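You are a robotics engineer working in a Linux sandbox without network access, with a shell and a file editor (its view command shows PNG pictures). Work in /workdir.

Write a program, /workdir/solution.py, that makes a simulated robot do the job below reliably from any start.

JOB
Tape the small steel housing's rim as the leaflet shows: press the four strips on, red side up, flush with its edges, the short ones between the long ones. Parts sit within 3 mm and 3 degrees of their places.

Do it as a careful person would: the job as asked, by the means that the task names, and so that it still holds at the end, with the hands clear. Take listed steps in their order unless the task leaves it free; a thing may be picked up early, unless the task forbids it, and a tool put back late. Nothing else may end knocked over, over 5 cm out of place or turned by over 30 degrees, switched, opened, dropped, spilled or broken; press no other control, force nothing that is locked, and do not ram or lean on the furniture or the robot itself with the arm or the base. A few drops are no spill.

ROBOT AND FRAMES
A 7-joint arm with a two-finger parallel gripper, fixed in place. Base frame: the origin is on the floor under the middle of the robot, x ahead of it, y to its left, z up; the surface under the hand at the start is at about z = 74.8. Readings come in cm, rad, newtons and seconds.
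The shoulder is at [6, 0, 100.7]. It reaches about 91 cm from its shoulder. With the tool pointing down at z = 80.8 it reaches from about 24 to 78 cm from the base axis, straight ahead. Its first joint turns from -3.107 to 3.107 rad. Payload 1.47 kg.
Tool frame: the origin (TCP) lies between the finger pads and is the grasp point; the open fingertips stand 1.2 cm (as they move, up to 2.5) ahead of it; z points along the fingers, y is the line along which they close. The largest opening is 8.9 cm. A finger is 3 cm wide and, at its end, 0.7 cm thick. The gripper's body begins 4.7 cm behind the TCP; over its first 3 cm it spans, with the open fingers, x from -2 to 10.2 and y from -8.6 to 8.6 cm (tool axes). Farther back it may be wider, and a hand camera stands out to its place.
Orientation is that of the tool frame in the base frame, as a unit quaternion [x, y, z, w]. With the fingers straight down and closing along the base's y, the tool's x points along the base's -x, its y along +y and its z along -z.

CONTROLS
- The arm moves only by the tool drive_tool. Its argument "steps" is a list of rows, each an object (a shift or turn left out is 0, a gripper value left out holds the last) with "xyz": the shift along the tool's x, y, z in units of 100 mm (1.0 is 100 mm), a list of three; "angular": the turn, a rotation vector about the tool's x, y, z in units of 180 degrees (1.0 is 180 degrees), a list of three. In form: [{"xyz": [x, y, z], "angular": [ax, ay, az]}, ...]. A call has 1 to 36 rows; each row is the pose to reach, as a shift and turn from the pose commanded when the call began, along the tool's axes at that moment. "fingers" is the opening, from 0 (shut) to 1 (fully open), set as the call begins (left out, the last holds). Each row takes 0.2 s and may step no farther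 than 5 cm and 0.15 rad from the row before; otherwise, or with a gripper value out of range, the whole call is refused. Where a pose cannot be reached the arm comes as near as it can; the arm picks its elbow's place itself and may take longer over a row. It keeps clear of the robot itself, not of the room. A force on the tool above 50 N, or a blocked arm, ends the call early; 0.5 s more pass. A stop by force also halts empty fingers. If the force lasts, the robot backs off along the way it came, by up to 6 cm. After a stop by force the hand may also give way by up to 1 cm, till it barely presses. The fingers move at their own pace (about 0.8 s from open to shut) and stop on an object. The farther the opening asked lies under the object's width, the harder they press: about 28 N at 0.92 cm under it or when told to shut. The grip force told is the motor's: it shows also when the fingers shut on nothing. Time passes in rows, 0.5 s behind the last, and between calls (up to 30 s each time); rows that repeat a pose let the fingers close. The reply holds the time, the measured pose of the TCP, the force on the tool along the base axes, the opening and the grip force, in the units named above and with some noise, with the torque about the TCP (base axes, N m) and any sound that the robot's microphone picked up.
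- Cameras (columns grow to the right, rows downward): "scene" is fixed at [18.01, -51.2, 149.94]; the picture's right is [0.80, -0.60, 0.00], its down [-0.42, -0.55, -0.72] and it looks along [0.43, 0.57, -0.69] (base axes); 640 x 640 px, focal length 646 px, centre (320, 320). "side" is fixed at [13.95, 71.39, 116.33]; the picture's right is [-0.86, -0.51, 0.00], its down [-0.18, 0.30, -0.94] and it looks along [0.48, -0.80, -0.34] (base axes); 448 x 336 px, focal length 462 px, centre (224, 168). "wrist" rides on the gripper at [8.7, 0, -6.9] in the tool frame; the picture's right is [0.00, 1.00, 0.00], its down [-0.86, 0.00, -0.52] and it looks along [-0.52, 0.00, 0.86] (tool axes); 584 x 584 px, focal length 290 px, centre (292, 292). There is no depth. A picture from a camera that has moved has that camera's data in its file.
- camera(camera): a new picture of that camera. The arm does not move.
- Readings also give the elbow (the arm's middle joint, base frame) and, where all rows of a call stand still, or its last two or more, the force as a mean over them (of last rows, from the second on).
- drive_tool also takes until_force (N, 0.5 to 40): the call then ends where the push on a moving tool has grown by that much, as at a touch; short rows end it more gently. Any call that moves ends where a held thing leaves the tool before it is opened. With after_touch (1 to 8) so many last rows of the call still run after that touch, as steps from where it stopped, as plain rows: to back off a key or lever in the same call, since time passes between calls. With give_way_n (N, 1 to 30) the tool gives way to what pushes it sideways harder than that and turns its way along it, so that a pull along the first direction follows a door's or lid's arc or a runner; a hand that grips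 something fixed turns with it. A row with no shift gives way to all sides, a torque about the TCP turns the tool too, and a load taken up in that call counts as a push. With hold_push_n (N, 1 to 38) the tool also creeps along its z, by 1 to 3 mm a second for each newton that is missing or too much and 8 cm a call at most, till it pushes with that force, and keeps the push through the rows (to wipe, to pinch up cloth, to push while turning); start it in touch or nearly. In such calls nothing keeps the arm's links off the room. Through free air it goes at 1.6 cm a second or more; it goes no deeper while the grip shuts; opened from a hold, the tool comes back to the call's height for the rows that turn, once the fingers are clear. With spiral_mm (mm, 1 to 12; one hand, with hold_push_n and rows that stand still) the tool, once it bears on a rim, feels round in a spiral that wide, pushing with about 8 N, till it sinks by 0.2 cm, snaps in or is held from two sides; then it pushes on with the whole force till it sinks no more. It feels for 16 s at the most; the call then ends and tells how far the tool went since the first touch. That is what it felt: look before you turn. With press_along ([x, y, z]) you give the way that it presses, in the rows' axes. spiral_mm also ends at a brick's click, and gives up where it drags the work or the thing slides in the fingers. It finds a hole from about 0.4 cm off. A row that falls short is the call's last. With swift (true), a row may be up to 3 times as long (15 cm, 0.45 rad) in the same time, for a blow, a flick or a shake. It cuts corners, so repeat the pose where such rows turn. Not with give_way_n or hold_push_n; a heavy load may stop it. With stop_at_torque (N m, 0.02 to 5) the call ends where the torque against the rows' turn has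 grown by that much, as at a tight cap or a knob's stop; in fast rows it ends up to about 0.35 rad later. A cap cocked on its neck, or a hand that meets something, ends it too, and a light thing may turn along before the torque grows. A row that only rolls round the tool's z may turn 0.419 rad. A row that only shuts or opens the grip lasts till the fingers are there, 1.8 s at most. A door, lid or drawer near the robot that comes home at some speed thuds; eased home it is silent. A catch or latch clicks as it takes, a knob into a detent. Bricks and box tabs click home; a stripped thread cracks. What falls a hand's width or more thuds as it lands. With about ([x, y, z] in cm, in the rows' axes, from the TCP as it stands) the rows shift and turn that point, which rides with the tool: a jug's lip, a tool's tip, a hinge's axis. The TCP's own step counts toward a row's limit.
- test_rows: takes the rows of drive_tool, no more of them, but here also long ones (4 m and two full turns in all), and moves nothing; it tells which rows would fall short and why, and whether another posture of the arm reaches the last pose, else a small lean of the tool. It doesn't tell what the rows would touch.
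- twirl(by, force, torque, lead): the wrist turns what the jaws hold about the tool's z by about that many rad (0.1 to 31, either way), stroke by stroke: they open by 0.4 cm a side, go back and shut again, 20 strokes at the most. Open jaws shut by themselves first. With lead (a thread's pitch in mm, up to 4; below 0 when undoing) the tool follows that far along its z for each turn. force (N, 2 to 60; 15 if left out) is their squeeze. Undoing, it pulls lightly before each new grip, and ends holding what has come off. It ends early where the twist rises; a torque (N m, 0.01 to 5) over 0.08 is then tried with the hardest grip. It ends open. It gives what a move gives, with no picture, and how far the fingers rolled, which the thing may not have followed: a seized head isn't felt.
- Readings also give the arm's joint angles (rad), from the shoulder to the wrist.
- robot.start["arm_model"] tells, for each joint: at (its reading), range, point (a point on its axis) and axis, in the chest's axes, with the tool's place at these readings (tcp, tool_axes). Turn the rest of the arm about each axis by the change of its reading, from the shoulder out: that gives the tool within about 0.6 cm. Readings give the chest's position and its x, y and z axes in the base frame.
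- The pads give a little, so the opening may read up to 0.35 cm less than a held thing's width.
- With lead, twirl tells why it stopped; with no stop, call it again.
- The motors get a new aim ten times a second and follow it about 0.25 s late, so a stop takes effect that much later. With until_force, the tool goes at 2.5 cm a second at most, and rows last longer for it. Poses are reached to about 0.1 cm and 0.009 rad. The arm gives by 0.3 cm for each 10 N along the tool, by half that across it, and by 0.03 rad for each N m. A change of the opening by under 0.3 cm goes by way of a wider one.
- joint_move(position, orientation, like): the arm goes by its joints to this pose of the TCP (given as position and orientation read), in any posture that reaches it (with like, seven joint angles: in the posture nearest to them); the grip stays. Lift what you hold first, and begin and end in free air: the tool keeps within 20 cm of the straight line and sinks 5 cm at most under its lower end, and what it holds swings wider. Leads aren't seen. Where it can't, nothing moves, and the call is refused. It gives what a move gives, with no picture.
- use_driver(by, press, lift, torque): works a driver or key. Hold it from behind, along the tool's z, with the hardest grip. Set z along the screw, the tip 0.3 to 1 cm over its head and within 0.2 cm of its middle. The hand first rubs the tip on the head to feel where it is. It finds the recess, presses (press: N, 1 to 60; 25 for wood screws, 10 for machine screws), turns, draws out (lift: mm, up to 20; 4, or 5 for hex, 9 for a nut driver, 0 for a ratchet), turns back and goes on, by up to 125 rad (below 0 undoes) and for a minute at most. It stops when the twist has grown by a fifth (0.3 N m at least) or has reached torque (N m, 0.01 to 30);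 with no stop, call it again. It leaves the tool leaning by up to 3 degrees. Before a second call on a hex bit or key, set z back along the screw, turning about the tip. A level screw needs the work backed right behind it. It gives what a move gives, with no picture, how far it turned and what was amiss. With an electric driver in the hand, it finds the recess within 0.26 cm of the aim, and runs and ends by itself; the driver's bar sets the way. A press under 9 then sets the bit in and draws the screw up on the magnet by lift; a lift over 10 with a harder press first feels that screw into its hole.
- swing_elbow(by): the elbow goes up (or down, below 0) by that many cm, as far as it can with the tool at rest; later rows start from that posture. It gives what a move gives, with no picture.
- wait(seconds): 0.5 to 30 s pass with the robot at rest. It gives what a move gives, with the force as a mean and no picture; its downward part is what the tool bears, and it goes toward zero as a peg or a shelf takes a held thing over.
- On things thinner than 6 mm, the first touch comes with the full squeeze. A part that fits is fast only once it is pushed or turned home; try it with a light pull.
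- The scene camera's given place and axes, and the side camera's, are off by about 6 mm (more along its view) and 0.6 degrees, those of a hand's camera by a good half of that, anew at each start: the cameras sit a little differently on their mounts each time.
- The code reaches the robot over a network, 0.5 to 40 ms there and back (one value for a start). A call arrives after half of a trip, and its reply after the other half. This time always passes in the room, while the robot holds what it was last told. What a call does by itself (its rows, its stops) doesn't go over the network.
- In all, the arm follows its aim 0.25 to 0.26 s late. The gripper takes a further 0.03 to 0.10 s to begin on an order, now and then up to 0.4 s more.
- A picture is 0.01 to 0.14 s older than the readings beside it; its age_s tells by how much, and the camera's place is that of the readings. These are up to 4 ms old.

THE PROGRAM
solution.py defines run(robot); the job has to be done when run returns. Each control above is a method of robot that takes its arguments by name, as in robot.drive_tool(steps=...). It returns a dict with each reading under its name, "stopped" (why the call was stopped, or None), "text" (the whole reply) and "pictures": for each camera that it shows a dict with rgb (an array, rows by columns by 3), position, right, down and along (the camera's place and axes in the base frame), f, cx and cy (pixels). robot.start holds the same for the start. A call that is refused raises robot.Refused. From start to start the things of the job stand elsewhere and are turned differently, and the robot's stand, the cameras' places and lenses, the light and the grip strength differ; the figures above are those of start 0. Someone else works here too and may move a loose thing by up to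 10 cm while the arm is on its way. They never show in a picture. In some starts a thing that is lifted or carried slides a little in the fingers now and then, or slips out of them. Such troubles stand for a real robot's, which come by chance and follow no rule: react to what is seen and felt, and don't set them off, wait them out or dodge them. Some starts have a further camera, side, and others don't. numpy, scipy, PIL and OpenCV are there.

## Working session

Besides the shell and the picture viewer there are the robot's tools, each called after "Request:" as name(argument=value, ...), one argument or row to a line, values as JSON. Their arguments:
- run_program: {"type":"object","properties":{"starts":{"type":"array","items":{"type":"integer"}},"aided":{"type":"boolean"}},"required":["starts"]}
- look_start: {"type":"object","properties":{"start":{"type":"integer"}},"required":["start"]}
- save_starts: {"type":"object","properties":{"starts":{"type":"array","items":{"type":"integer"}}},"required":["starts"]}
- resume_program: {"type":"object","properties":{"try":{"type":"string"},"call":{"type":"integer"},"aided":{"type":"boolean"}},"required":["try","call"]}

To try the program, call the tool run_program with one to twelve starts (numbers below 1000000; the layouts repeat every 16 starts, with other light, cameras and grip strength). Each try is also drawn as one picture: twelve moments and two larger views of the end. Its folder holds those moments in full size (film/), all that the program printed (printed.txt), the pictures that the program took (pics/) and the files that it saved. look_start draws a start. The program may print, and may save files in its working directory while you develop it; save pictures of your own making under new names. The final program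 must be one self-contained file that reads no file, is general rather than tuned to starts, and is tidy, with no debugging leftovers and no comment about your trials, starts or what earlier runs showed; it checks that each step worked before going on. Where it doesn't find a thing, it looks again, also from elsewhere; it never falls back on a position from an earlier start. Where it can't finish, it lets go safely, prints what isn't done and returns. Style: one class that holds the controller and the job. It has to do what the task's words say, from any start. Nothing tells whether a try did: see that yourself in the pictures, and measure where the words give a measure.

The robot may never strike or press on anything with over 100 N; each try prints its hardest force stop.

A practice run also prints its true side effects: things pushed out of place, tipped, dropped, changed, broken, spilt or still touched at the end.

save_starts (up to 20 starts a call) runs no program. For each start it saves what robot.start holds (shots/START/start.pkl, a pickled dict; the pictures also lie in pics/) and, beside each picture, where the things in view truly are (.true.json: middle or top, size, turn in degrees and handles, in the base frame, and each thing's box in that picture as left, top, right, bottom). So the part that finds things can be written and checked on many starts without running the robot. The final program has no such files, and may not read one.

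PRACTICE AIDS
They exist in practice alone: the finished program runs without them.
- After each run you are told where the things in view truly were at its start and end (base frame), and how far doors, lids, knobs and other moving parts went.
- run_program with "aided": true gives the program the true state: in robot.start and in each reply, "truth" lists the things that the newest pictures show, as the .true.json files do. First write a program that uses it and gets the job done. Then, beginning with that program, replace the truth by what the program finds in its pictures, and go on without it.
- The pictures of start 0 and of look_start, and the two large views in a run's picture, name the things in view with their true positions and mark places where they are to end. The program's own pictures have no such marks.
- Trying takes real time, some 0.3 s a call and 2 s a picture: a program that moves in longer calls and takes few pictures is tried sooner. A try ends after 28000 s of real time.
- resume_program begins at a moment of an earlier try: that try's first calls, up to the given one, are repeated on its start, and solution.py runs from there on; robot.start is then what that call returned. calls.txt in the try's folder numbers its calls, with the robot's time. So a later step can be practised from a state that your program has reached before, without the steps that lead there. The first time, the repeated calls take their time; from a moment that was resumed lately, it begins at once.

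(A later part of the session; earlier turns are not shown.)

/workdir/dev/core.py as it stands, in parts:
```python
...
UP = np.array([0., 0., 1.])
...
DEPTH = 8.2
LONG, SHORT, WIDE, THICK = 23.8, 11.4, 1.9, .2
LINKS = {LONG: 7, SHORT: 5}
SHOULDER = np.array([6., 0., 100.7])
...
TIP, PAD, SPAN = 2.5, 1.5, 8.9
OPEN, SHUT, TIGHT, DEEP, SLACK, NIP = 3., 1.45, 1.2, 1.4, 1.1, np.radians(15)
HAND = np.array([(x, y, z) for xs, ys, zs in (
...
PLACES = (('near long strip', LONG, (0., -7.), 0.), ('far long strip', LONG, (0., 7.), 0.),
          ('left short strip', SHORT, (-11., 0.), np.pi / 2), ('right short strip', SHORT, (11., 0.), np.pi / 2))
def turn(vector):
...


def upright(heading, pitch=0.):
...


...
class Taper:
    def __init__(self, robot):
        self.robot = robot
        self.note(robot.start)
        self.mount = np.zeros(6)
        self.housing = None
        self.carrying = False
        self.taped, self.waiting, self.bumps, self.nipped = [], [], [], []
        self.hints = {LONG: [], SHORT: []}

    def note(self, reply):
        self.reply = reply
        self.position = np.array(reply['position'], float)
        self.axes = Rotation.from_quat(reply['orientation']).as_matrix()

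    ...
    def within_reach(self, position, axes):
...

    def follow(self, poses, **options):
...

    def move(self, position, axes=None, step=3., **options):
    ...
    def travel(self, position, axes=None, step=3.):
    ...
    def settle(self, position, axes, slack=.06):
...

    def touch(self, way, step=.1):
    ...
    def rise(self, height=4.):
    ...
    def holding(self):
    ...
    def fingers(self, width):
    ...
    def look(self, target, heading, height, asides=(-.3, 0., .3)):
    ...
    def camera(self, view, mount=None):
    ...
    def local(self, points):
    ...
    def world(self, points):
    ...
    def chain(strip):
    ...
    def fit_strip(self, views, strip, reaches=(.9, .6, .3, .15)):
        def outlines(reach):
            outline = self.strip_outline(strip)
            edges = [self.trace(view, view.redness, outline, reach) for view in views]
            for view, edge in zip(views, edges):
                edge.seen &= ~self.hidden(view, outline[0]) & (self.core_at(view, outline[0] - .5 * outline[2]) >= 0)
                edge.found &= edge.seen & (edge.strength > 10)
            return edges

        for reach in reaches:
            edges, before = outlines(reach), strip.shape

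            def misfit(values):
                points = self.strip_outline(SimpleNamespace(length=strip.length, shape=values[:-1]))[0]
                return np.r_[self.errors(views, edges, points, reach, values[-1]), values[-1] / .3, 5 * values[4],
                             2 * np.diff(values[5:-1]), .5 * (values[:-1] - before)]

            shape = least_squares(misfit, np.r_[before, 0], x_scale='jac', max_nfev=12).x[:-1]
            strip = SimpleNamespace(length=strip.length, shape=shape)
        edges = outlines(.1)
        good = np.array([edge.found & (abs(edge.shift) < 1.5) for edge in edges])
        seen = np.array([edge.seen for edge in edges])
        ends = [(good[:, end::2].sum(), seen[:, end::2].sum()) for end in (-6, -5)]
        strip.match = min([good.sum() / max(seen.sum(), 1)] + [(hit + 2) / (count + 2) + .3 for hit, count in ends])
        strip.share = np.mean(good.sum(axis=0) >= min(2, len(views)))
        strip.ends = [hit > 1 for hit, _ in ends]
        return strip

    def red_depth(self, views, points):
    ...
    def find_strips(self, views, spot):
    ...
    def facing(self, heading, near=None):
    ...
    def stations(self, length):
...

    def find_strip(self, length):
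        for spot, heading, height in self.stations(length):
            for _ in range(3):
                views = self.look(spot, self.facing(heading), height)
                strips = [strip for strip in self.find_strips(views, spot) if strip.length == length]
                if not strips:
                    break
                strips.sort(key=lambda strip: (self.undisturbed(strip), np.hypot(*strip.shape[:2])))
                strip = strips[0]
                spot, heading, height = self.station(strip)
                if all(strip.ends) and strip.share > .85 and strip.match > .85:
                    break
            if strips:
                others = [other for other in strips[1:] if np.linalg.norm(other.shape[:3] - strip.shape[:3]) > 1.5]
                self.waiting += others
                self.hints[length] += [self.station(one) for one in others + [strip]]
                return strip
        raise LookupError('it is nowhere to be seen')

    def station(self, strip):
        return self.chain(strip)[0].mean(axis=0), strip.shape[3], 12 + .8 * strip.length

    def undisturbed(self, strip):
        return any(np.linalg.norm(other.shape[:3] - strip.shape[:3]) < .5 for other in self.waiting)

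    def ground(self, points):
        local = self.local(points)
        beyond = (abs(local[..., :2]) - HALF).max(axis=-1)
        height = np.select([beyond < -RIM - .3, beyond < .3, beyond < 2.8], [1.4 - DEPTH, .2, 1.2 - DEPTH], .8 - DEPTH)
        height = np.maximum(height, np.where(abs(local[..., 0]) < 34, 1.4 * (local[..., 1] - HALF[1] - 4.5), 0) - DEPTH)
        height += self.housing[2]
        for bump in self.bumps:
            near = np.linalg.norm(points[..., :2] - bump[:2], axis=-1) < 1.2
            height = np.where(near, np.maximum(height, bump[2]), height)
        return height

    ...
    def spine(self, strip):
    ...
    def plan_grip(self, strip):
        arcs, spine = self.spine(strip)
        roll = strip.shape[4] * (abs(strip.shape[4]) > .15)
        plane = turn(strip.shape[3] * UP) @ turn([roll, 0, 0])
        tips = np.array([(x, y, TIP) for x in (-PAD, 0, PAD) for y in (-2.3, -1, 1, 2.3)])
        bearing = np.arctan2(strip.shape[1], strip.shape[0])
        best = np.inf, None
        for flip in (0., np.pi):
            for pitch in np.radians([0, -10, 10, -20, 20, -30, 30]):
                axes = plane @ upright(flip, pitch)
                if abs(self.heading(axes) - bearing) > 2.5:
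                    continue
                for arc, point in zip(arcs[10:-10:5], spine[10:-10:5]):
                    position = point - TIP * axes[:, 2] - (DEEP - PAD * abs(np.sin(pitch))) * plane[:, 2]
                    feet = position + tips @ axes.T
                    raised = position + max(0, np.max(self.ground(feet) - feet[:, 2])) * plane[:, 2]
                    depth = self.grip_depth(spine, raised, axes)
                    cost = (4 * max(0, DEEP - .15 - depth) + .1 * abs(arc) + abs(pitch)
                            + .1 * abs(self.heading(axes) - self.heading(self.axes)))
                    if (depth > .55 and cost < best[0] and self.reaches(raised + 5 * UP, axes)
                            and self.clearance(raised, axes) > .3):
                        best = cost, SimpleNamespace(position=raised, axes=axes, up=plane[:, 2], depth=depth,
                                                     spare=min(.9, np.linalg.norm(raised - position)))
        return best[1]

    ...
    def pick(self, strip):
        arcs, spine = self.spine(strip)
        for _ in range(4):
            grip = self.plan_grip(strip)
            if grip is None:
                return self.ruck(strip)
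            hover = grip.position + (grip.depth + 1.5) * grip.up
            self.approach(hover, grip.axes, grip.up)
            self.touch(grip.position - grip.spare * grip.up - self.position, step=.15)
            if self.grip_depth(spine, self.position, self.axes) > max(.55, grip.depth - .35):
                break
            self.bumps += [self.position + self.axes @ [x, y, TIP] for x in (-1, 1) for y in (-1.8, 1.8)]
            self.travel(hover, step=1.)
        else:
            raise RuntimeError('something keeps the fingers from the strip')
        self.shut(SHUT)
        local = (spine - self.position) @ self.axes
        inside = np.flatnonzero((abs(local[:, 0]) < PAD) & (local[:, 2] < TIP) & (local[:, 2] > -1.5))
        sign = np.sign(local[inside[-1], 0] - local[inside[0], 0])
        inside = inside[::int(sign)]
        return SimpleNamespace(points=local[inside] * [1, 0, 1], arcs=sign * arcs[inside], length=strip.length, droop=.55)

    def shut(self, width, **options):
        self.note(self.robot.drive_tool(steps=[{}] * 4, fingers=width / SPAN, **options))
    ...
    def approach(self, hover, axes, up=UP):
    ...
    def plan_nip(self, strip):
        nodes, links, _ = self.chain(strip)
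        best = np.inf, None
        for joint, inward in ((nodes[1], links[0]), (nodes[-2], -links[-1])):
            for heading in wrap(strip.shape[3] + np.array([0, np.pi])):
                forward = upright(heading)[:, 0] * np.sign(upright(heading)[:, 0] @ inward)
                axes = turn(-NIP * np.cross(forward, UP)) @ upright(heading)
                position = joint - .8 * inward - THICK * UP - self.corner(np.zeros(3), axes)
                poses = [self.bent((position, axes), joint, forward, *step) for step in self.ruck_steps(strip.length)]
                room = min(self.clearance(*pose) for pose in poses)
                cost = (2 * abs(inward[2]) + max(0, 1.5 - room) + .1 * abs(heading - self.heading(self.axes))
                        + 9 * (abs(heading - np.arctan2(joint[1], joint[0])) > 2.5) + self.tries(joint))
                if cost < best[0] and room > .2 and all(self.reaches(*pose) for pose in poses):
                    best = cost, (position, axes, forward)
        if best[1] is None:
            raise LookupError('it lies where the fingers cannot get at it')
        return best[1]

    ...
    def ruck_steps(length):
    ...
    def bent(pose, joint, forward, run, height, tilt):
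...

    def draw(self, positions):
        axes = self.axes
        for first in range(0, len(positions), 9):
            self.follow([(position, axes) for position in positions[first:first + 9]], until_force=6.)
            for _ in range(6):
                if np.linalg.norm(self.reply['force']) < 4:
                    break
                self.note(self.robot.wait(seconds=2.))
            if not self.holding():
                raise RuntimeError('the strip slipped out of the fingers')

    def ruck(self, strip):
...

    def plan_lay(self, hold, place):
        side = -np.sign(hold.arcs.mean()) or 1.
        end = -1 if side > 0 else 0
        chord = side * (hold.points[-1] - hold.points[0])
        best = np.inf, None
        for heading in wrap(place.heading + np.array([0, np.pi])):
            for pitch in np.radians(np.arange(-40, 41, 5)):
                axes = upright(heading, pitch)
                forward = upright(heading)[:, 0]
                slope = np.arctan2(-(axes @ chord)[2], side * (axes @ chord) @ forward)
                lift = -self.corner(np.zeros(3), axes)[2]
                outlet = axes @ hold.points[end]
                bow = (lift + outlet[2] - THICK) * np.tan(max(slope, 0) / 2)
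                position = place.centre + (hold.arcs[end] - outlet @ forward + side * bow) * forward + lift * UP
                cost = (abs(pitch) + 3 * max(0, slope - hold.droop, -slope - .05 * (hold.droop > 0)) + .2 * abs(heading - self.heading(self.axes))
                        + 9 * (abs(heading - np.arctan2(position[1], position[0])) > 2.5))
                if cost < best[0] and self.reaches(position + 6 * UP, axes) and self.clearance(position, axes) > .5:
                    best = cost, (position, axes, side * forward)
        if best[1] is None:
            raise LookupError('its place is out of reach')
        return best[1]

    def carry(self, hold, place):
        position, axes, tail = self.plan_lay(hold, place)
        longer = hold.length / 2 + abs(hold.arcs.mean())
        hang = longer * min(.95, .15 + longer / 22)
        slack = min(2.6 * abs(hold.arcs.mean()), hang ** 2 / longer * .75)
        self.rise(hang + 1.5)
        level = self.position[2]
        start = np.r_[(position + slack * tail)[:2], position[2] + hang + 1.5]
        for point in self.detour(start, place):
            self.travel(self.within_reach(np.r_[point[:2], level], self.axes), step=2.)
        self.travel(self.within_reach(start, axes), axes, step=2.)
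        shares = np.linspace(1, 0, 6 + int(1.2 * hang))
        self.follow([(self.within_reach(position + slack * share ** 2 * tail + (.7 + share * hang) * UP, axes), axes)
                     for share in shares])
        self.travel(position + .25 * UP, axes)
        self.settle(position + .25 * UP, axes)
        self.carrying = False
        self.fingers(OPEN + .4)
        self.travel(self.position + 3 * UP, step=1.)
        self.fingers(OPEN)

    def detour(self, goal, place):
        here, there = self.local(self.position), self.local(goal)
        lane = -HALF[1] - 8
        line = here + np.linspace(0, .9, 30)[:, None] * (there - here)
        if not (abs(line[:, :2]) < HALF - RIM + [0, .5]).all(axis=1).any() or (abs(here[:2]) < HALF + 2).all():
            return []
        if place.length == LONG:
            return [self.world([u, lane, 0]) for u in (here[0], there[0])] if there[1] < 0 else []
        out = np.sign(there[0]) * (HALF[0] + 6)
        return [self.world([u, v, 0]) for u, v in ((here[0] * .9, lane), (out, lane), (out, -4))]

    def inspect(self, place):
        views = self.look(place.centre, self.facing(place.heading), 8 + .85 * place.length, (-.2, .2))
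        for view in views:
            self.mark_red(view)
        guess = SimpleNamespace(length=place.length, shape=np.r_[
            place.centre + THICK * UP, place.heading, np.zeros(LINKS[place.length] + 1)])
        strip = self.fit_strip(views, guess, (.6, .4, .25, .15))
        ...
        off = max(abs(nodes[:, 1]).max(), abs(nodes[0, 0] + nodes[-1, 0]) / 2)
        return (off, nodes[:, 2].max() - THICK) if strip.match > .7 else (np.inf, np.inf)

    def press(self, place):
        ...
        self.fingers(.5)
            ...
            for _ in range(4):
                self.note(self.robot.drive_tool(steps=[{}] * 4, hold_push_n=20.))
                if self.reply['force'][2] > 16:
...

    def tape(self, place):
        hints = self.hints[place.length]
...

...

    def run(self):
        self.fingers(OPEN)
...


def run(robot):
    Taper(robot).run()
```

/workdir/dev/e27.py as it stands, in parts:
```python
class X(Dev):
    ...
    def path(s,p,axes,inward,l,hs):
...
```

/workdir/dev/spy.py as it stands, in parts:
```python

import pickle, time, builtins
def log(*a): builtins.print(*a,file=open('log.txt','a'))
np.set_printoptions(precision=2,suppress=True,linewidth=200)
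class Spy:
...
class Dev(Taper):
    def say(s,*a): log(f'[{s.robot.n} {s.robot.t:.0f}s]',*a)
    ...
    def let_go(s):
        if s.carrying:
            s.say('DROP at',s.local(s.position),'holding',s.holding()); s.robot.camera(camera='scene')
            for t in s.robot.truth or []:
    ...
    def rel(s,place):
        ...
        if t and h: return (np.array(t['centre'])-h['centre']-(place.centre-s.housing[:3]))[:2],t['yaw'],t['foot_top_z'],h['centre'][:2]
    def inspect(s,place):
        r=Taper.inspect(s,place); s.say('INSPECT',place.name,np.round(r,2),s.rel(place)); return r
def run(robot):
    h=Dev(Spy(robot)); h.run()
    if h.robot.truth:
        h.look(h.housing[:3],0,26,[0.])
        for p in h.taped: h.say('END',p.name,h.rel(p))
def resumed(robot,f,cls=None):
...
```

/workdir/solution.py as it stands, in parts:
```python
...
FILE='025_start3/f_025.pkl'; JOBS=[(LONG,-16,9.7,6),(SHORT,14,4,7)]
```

```bash
cd /workdir; cat runs/044_start3/log.txt | cut -c1-130 | grep -v "find at\|hand over"
```

```text
[7 75s] strip [-15.91 -17.22  -7.93] [90. -0.  1.  1.  1.  0. -1.  0.  1.]
   !! 30 129.3 stopped in row 9: the held thing left the tool; the commanded pose is  [45.32, 15.2, 81.59]
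[31 129s]    drawn in 18 [45.34 14.42 78.78] [45.1, 6.2, 74.1] -90.0 0 [74.0, 74.3] w 1.17 0.1 [-0.7, 0.3, -0.5]
[31 129s] RuntimeError('the strip slipped out of the fingers')
[31 129s] DROP at [-24.94 -16.87  -0.59] holding False
[32 129s]      long  [-15.94 -17.11  -8.08] -90.0 0 [74.0, 74.3]
[41 139s] strip [-15.93 -17.22  -8.08] [90.  0.  0. -0. -0.  0.  1. -1.  1.]
[62 182s]    drawn in 15 [45.06 -0.2  81.84] [45.1, 7.6, 78.1] -90.0 35 [74.0, 82.2] w 1.89 18.0 [1.3, 0.0, 0.7]
[66 188s]    landed [45.08 -2.06 74.1 ] [45.1, 6.7, 75.0] -90.0 33 [74.0, 76.0] w 1.81 16.7 [0.0, -0.3, -0.2]
[77 199s] strip [-16.22 -17.23  -7.19] [ 90.  -0.   1.  32.  -1. -31.  -0.   1.   0.]
[82 212s] picked arcs [-2.4  0.9] depth [1.75 0.39] head 90.0 1.89 11.0
[92 232s]    drawn in 9 [44.96  5.76 83.53] [44.9, 3.7, 79.8] -90.0 34 [74.0, 85.5] w 1.89 11.5 [-1.0, -0.4, -0.6]
[105 250s] strip [-16.39 -17.03  -8.01] [90.  1.  2. -1.  0.  0.  0.  2.  1.]
[127 295s]    drawn in 15 [45.14 13.08 81.79] [45.2, 5.2, 78.0] -90.0 37 [74.0, 82.1] w 1.86 17.1 [-0.4, -0.5, 0.5]
[131 301s]    landed [45.22 14.86 74.05] [45.3, 5.8, 74.7] -90.0 2 [74.0, 75.4] w 1.86 16.6 [1.4, -0.3, 1.0]
[142 313s] strip [-15.76 -16.99  -7.98] [ 91.   0.   1.  -0.   2.  -2.  20. -19.   0.]
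[163 357s]    drawn in 15 [45.37 -0.47 81.7 ] [45.5, 7.5, 78.0] -91.0 34 [74.0, 82.1] w 1.89 17.7 [-0.2, -0.1, 0.1]
[167 363s]    landed [45.36 -2.15 74.15] [45.5, 6.7, 75.1] -91.0 34 [74.0, 76.3] w 1.87 16.9 [0.0, -1.1, 0.2]
[178 374s] strip [-15.93 -16.84  -7.93] [89. -0.  1.  0. -1.  3. -2.  0. -0.]
[200 419s]    drawn in 15 [45.51 12.76 81.78] [45.4, 4.7, 78.0] -91.0 37 [74.0, 82.0] w 1.88 18.2 [-0.7, -0.5, -1.3]
[204 425s]    landed [45.45 14.57 74.07] [45.4, 5.6, 75.1] -91.0 32 [74.0, 76.2] w 1.88 17.2 [1.7, 0.0, 1.0]
[221 447s] strip [22.84  1.45 -4.13] [89.  0. -1. -0.  0.  1. -1.]
[225 459s] picked arcs [-1.7  1.2] depth [1.27 1.28] head 89.0 1.88 10.6
[231 470s]    drawn in 5 [ 63.8  -31.24  81.27] [63.8, -32.5, 82.6] -91.0 0 [82.4, 82.7] w 1.88 10.8 [0.4, -0.1, 0.4]
[243 486s] strip [ 13.86 -17.18  -8.03] [90.  1.  1. -1.  0.  1. -1.]
[257 513s]    drawn in 7 [ 45.17 -26.34  77.94] [45.2, -22.8, 76.1] -90.0 52 [74.0, 78.1] w 1.88 18.7 [2.8, 0.4, 0.2]
[261 519s]    landed [ 44.98 -26.84  74.01] [45.0, -22.5, 74.1] -90.0 0 [74.0, 74.2] w 1.88 18.0 [-0.9, 0.2, 0.4]
[272 530s] strip [ 12.73 -17.4   -8.03] [90.  0. -1.  0.  0.  0.  0.]
[286 558s]    drawn in 7 [ 45.01 -19.86  77.88] [45.0, -23.7, 76.1] -90.0 27 [74.0, 78.1] w 1.88 17.5 [-0.5, 0.0, 0.0]
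[290 565s]    landed [ 44.82 -19.46  74.12] [44.8, -23.7, 74.1] -90.0 0 [74.0, 74.3] w 1.88 16.8 [-0.7, 0.2, 0.6]
[301 577s] strip [ 14.01 -17.54  -8.06] [90.  0. -0. -0.  0.  0.  0.]
[314 604s]    drawn in 7 [ 44.85 -26.34  77.95] [44.8, -22.5, 76.1] -90.0 27 [74.0, 78.2] w 1.9 16.7 [0.1, 0.4, -0.7]
[318 610s]    landed [ 44.8  -26.78  74.09] [44.8, -22.6, 74.2] -90.0 0 [74.0, 74.3] w 1.9 17.2 [1.0, 0.0, 0.5]
[329 621s] strip [ 12.84 -17.59  -8.09] [91.  0. -4.  0.  0.  0.  0.]
[343 649s]    drawn in 7 [ 44.67 -19.93  77.94] [44.6, -23.9, 76.1] -90.0 27 [74.0, 78.2] w 1.89 15.7 [0.4, 0.7, 0.4]
[347 655s]    landed [ 44.85 -19.33  74.13] [44.8, -23.8, 74.2] -91.0 0 [74.0, 74.3] w 1.86 15.7 [0.7, 0.4, -0.3]
[358 666s] strip [ 14.03 -17.55  -8.02] [89.  1.  1. -0.  0.  0.  3.]
[372 693s]    drawn in 7 [ 44.83 -26.38  77.92] [44.9, -22.5, 76.1] -91.0 27 [74.0, 78.2] w 1.88 17.6 [0.4, 0.3, -0.8]
[376 699s]    landed [ 44.67 -26.88  74.09] [44.7, -22.7, 74.2] -90.0 0 [74.0, 74.3] w 1.88 17.6 [-0.2, 0.1, 0.0]
[387 710s] strip [ 12.92 -17.67  -8.02] [90.  0.  1. -1.  1.  0. -0.]
[401 738s]    drawn in 7 [ 44.69 -20.21  77.9 ] [44.7, -23.8, 76.0] -90.0 27 [74.0, 78.1] w 1.87 17.0 [0.6, 0.2, 0.8]
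[405 744s]    landed [ 44.78 -19.65  74.09] [44.8, -23.7, 74.1] -90.0 1 [74.0, 74.2] w 1.86 16.3 [-0.3, -1.3, -0.5]
```

```bash
cd /workdir; cp dev/core.py dev/core_v1.py; python - <<'EOF'
s=open('dev/core.py').read()
def rep(a,b,new):
    global s
    i=s.index(a); j=s.index(b,i) if b else len(s)
    s=s[:i]+new+s[j:]
def sub(a,b):
    global s
    assert a in s,a
    s=s.replace(a,b)
sub("""        self.taped, self.waiting, self.bumps, self.nipped = [], [], [], []
        self.hints = {LONG: [], SHORT: []}
""","""        self.floor = .8 - DEPTH
        self.taped, self.bumps, self.nipped = [], [], []
        self.hints, self.racked = {LONG: [], SHORT: []}, {LONG: [], SHORT: []}
""")
sub("""        self.robot = robot
""","""        self.robot = robot
        self.position = None
""")
sub("""        self.reply = reply
""","""        self.reply, self.before = reply, self.position
""")
rep("    def find_strip(self","    def station(",'''    def find_strip(self, length):
        queue = self.stations(length)
        doubted, fallback = [], None
        for spot, heading, height in queue:
            for _ in range(3):
                views = self.look(spot, self.facing(heading), height)
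                strips = [strip for strip in self.find_strips(views, spot) if strip.length == length or not strip.sure]
                strips = [strip for strip in strips if strip.sure or not self.among(strip, doubted, 1.)]
                if not strips:
                    break
                strips.sort(key=lambda strip: (self.among(strip, self.racked[length], 1.5), -strip.share * strip.match < -.7,
                                               np.hypot(*strip.shape[:2])))
                strips.sort(key=lambda strip: (self.among(strip, self.racked[length], 1.5), not strip.sure))
                strip = strips[0]
                if strip.sure:
                    return self.remember(strip, strips)
                doubted.append(strip)
                if strip.length == length and strip.share > .6 and any(strip.ends):
                    fallback = strip
                spot, heading, height = self.station(strip, length)
            if fallback is not None:
                return self.remember(fallback, [fallback])
        raise LookupError('it is nowhere to be seen')

    def remember(self, strip, strips):
        strips = [other for other in strips if other.length == strip.length]
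        if not self.racked[strip.length]:
            self.racked[strip.length] = strips
            self.hints[strip.length] += [self.station(other, strip.length) for other in strips
                                         if not self.among(other, [strip], 1.5)]
        self.hints[strip.length].append(self.station(strip, strip.length))
        return strip

''')
sub("""                strips.sort(key=lambda strip: (self.among(strip, self.racked[length], 1.5), -strip.share * strip.match < -.7,
                                               np.hypot(*strip.shape[:2])))
                strips.sort(key=lambda strip: (self.among(strip, self.racked[length], 1.5), not strip.sure))
""","""                strips.sort(key=lambda strip: (self.among(strip, self.racked[length], 1.5), not strip.sure,
                                               np.hypot(*strip.shape[:2])))
""")
sub("""        queue = self.stations(length)
        doubted, fallback = [], None
        for spot, heading, height in queue:""","""        doubted, fallback = [], None
        for spot, heading, height in self.stations(length):""")
rep("    def station(","    def ground(",'''    def station(self, strip, length):
        return self.chain(strip)[0].mean(axis=0), strip.shape[3], 12 + .8 * length

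    @staticmethod
    def among(strip, others, distance):
        return any(np.linalg.norm(other.shape[:3] - strip.shape[:3]) < distance for other in others)

''')
sub("""        strip.ends = [hit > 1 for hit, _ in ends]
""","""        strip.ends = [hit > 1 for hit, _ in ends]
        strip.sure = all(strip.ends) and min(strip.share, strip.match) > .85
""")
sub("1.2 - DEPTH], .8 - DEPTH)","1.2 - DEPTH], self.floor)")
sub("""        arcs, spine = self.spine(strip)
        for _ in range(4):
            grip = self.plan_grip(strip)
            if grip is None:
                return self.ruck(strip)
""","""        arcs, spine = self.spine(strip)
        self.floor = -DEPTH + (.8 if self.local(spine)[:, 2].min() > .6 - DEPTH else .05)
        for _ in range(4):
            grip = self.plan_grip(strip)
            if grip is None:
                return self.peel(strip)
""")
sub("""        inside = inside[::int(sign)]
""","""        inside = inside[::int(sign)]
        if not self.among(strip, self.racked[strip.length], .3):
            self.draw(self.position + np.arange(0, .35 * strip.length, .1)[:, None] * UP)
""")
rep("    def draw(self","    def plan_lay(",'''    def draw(self, path):
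        for _ in range(len(path) // 30 + 10):
            ahead = path[abs(path[:, 2] - self.position[2]).argmin():][:37]
            if len(ahead) < 4:
                return
            self.follow([(self.position + point - ahead[0], self.axes) for point in ahead[1:]], until_force=10.)
            if not self.holding():
                raise RuntimeError('the strip slipped out of the fingers')
        raise RuntimeError('the strip does not come off')

    def peel(self, strip):
        position, axes, forward = self.plan_nip(strip)
        self.approach(position + 1.2 * UP, axes)
        self.settle(position + 1.2 * UP, axes, slack=.11)
        corner = self.corner(position, axes)
        if abs(self.local(corner)[2]) < .5:
            self.move(position - (self.local(corner)[2] + .03) * UP, axes, step=.1, until_force=3.)
        elif not self.touch(-2.4 * UP, step=.15):
            raise RuntimeError('the strip does not lie where it was seen')
        self.nipped.append(corner)
        self.shut(TIGHT, give_way_n=1.)
        start, nip = (self.position, self.axes), self.corner(self.position, self.axes)
        steps = self.ruck_steps(strip.length)
        run, height, _ = steps[0]
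        shares = np.linspace(0, 1, int(height / .05))[:, None]
        self.draw(self.position + shares * (height * UP + run * np.sin(np.pi / 2 * shares) * forward))
        if strip.length == SHORT:
            along, runs = upright(self.heading(axes))[:, 0], np.array([-.3, .3])
            arc = (nip - corner - (SHORT / 2 - SHORT / LINKS[SHORT] + STUB) * forward) @ along
            points = self.corner(np.zeros(3), axes) + THICK * UP + runs[:, None] * along
            return SimpleNamespace(points=points @ axes, arcs=arc + runs, length=SHORT, droop=0.)
        self.follow([self.bent(start, nip + STUB * forward, forward, *(before + (after - before) * k / count))
                     for before, after, count in zip(steps, steps[1:], (6, 3, 6)) for k in range(1, count + 1)])
        self.touch(-.6 * UP)
        self.release()
        return None

    def release(self):
        self.carrying = False
        self.fingers(OPEN + .4)
        self.move(self.position + 3 * UP, step=1.)
        self.fingers(OPEN)

''')
sub("joint - .8 * inward","joint - STUB * inward")
sub("DEEP, SLACK, NIP = 3., 1.45, 1.2, 1.4, 1.1,","DEEP, SLACK, STUB, NIP = 3., 1.45, 1.2, 1.4, 1.1, .8,")
sub("poses = [self.bent((position, axes), joint, forward, *step) for step in self.ruck_steps(strip.length)]",
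    "poses = [self.bent((position, axes), joint, forward, *step)\n                         for step in self.ruck_steps(strip.length)[::1 if strip.length == LONG else 3]]")
rep("    def carry(self","    def detour(",'''    def carry(self, hold, place):
        position, axes, tail = self.plan_lay(hold, place)
        longer = hold.length / 2 + abs(hold.arcs.mean())
        hang = longer * min(.95, .15 + longer / 22)
        slack = min(2.6 * abs(hold.arcs.mean()), hang ** 2 / longer * .75)
        top = 1.
        if np.linalg.norm((position - self.position)[:2]) < 2.5 and abs(self.heading(axes) - self.heading(self.axes)) < .15:
            top = np.clip((self.position[2] - position[2] - .7) / hang, .3, 1)
        else:
            self.rise(hang + 1.5)
            level = self.position[2]
            start = position + slack * tail + (hang + 1.5) * UP
            for point in self.detour(start, place):
                self.travel(self.within_reach(np.r_[point[:2], level], self.axes), step=2.)
            self.travel(self.within_reach(start, axes), axes, step=2.)
        self.follow([(self.within_reach(position + slack * share ** 2 * tail + (.7 + share * hang) * UP, axes), axes)
                     for share in np.linspace(top, 0, 6 + int(1.2 * hang))])
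        self.travel(position + .25 * UP, axes)
        self.settle(position + .25 * UP, axes)
        self.release()

''')
sub("""        return (off, nodes[:, 2].max() - THICK) if strip.match > .7 else (np.inf, np.inf)
""","""        self.seen = nodes, strip.match
        return off if strip.match > .7 else np.inf
""")
sub("hold_push_n=20.))","hold_push_n=20., give_way_n=2.))")
rep("    def tape(self","    def run(self",'''    def lay(self, place):
        hints, allowed = self.hints[place.length], .2
        for _ in range(ATTEMPTS):
            try:
                hold = self.pick(self.find_strip(place.length))
                if hold is None:
                    continue
                self.carry(hold, place)
                hints[-1] = place.centre, place.heading, 12 + .8 * place.length
                if self.inspect(place) < allowed:
                    hints.pop()
                    return
                allowed = min(allowed + .03, .28)
                print(f'{place.name}: it is not flush with the rim; laying it again')
            except RuntimeError as trouble:
                print(f'{place.name}: {trouble}; trying again')
                if self.carrying:
                    back = (self.before - self.position)[:2]
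                    spot = self.position[:2] + back * min(1, 6 / (np.linalg.norm(back) + .01))
                    hints.append((np.r_[spot, self.housing[2] - 6], self.heading(self.axes), 34.))
                self.let_go()
        raise LookupError('too many attempts failed')

    def tape(self, place):
        self.lay(place)
        self.taped.append(place)
        for _ in range(3):
            try:
                return self.press(place)
            except RuntimeError as trouble:
                print(f'{place.name}: {trouble}; pressing again')
                self.let_go()
        raise LookupError('it could not be pressed on')

    def let_go(self):
        if self.carrying and self.holding():
            self.move(np.r_[self.position[:2], self.housing[2] - DEPTH], step=.4, until_force=4.)
        self.release()

''')
sub("LINKS = {","ATTEMPTS = 20\nLINKS = {")
open('dev/core.py','w').write(s)

s=open('dev/spy.py').read()
sub("            s.say('DROP at',s.local(s.position),'holding',s.holding()); s.robot.camera(camera='scene')","            s.say('DROP at',s.local(s.position),'holding',s.holding()); s.robot.camera(camera='scene')")
rep("    def inspect(s,place):","def run(robot)","""    def inspect(s,place):
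        r=Taper.inspect(s,place); n=s.seen[0]; R=turn(place.heading*UP); e=R@np.r_[(n[0,0]+n[-1,0])/2,n[:,1].mean(),0]
        s.say('INSPECT',place.name,round(r,2),'seen',e[:2],'yaw',np.degrees((n[-1,1]-n[0,1])/place.length).round(1),'top',n[:,2].max().round(2),'m',round(s.seen[1],2),'true',s.rel(place)); return r
    def peel(s,strip):
        s.say('  peel'); return Taper.peel(s,strip)
""")
sub("import pickle, time, builtins\n","import pickle, time, builtins\ndef print(*a): builtins.print(*a); log('      >>',*a)\n")
open('dev/spy.py','w').write(s)
EOF
cat dev/core.py dev/spy.py > solution.py; python -c "import solution"; cat > dev/e31.py <<'EOF'
def run(robot):
    h=resumed(robot,FILE); h.fingers(OPEN); h.hints[SHORT].append((h.spot,h.heading(h.axes),32.)); h.racked[SHORT]=[SimpleNamespace(shape=np.r_[h.world([23.2,7.5,-4.1])])]
    for name,length,centre,heading in PLACES[2:]:
        h.tape(SimpleNamespace(name=name,length=length,centre=h.world([*centre,0]),heading=h.housing[3]+heading))
    h.rise(15); h.look(h.housing[:3],0,26,[0.])
    for p in h.taped: h.say('END',p.name,h.rel(p))
EOF
cat dev/core.py dev/spy.py dev/e31.py > solution.py; echo "FILE='024_start9/f_197.pkl'" >> solution.py
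```

```text
(no output)
```

Request:
resume_program(
  try="024_start9",
  call=189,
  aided=true,
)

```text
start 9: the program ran to its end; ended at 509 s after 160 calls; force stops 0; side effects: none; picture: runs/045_start9/film.png
truly, at the start (base frame, cm): long foam tape strip middle [63.9, 15.1, 77.7], turned -90.0 degrees; long foam tape strip middle [69.9, 13.5, 77.7], turned -90.0 degrees; short foam tape strip middle [63.8, -37.5, 78.1], turned -91.0 degrees; short foam tape strip middle [69.8, -37.9, 78.1], turned -89.0 degrees; small steel housing middle [62.3, -14.7, 78.7], turned -90.0 degrees
truly, at the end (base frame, cm): long foam tape strip middle [55.3, -14.7, 82.3], turned -91.0 degrees; long foam tape strip middle [69.3, -14.6, 82.3], turned -90.0 degrees; short foam tape strip middle [62.4, -3.7, 82.3], turned -180.0 degrees; short foam tape strip middle [62.4, -25.6, 82.3], turned 0.0 degrees; small steel housing middle [62.4, -14.7, 78.7], turned -90.0 degrees; taping leaflet middle [88.2, -12.0, 87.3], turned -101.0 degrees
left short strip: it is not flush with the rim; laying it again
```

```bash
cd /workdir; cat runs/045_start9/log.txt | cut -c1-190
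```

```text
[7 283s] find at [-16.62 -16.1   -5.  ] [(11.4, 1.0, 1.0)]
[7 283s] strip [ -9.71 -16.1   -8.02] [89.  1. -0. -1. -0. -0.  0.]
[7 283s]   peel
[15 311s] picked arcs [4.2 4.8] depth [0.27 0.12] head 89.0 1.89 16.9
[18 314s]   hand lifted rel [-0.07 -3.73 -3.66] -91.0 50 [-7.26 -0.06] 1.89 17.4
[20 317s]   hand over rel [-3.78 -0.04 -3.64] -180.0 50 [-7.24 -0.04] 1.89 16.7
[27 327s]   settled 5 [ 0.07  0.03 -0.  ] [ 0.03 -0.17 -0.15]
[28 327s]   hand low rel [-5.41  0.11 -0.24] 179.0 0 [-0.54 -0.04] 1.89 16.5
[36 336s] INSPECT left short strip 0.25 seen [-0.06  0.17] yaw -0.8 top 0.27 m 1.0 true (array([-0.11,  0.2 ]), 179.0, [82.2, 82.4], [62.4, -14.7])
      >> left short strip: it is not flush with the rim; laying it again
[42 341s] find at [-11.   0.   0.] [(11.4, 1.0, 1.0)]
[42 341s] strip [-11.19  -0.07   0.11] [179.  -1.  -0.  -1.   0.   0.  -1.]
[42 341s]   peel
[49 369s] picked arcs [4.08 4.68] depth [0.27 0.12] head -1.0 1.77 14.1
[50 369s]   hand over rel [-4.47  0.01 -2.26] 180.0 51 [-4.26 -0.26] 1.77 14.1
[52 373s]   settled 0 [ 0.05 -0.06  0.08] [ 0.03 -0.06 -0.15]
[53 373s]   hand low rel [-5.16  0.   -0.42] -180.0 0 [-0.62 -0.22] 1.71 12.8
[61 381s] INSPECT left short strip 0.03 seen [ 0.03 -0.01] yaw 0.2 top 0.35 m 1.0 true (array([0.09, 0.  ]), -180.0, [82.2, 82.5], [62.3, -14.7])
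[98 426s] find at [27.  2. -4.] [(11.4, 1.0, 1.0)]
[98 426s] strip [23.22  7.54 -4.07] [91. -1.  0.  1. -1. -0.  1.]
[109 450s] picked arcs [-0.7  2.4] depth [1.59 0.53] head -89.0 1.87 11.0
[112 453s]   hand lifted rel [0.03 0.31 0.65] -89.0 1 [0.05 1.25] 1.87 11.3
[114 456s]   hand over rel [-0.27  0.05  0.71] 0.0 1 [0.21 1.31] 1.87 10.9
[118 461s]   settled 2 [-0.02  0.04  0.07] [ 0.04 -0.15 -0.15]
[119 461s]   hand low rel [-0.28 -0.01  0.73] 0.0 0 [0.13 1.23] 1.87 11.5
[127 469s] INSPECT right short strip 0.16 seen [0.16 0.14] yaw 0.1 top 0.2 m 0.98 true (array([0.01, 0.1 ]), 0.0, [82.2, 82.6], [62.4, -14.7])
[160 509s] END near long strip (array([-0.1 , -0.01]), -91.0, [82.2, 82.4], [62.4, -14.7])
[160 509s] END far long strip (array([-0.1 ,  0.11]), -90.0, [82.2, 82.4], [62.4, -14.7])
[160 509s] END left short strip (array([-0.01,  0.  ]), -180.0, [82.2, 82.4], [62.4, -14.7])
[160 509s] END right short strip (array([0.01, 0.1 ]), 0.0, [82.2, 82.4], [62.4, -14.7])
```

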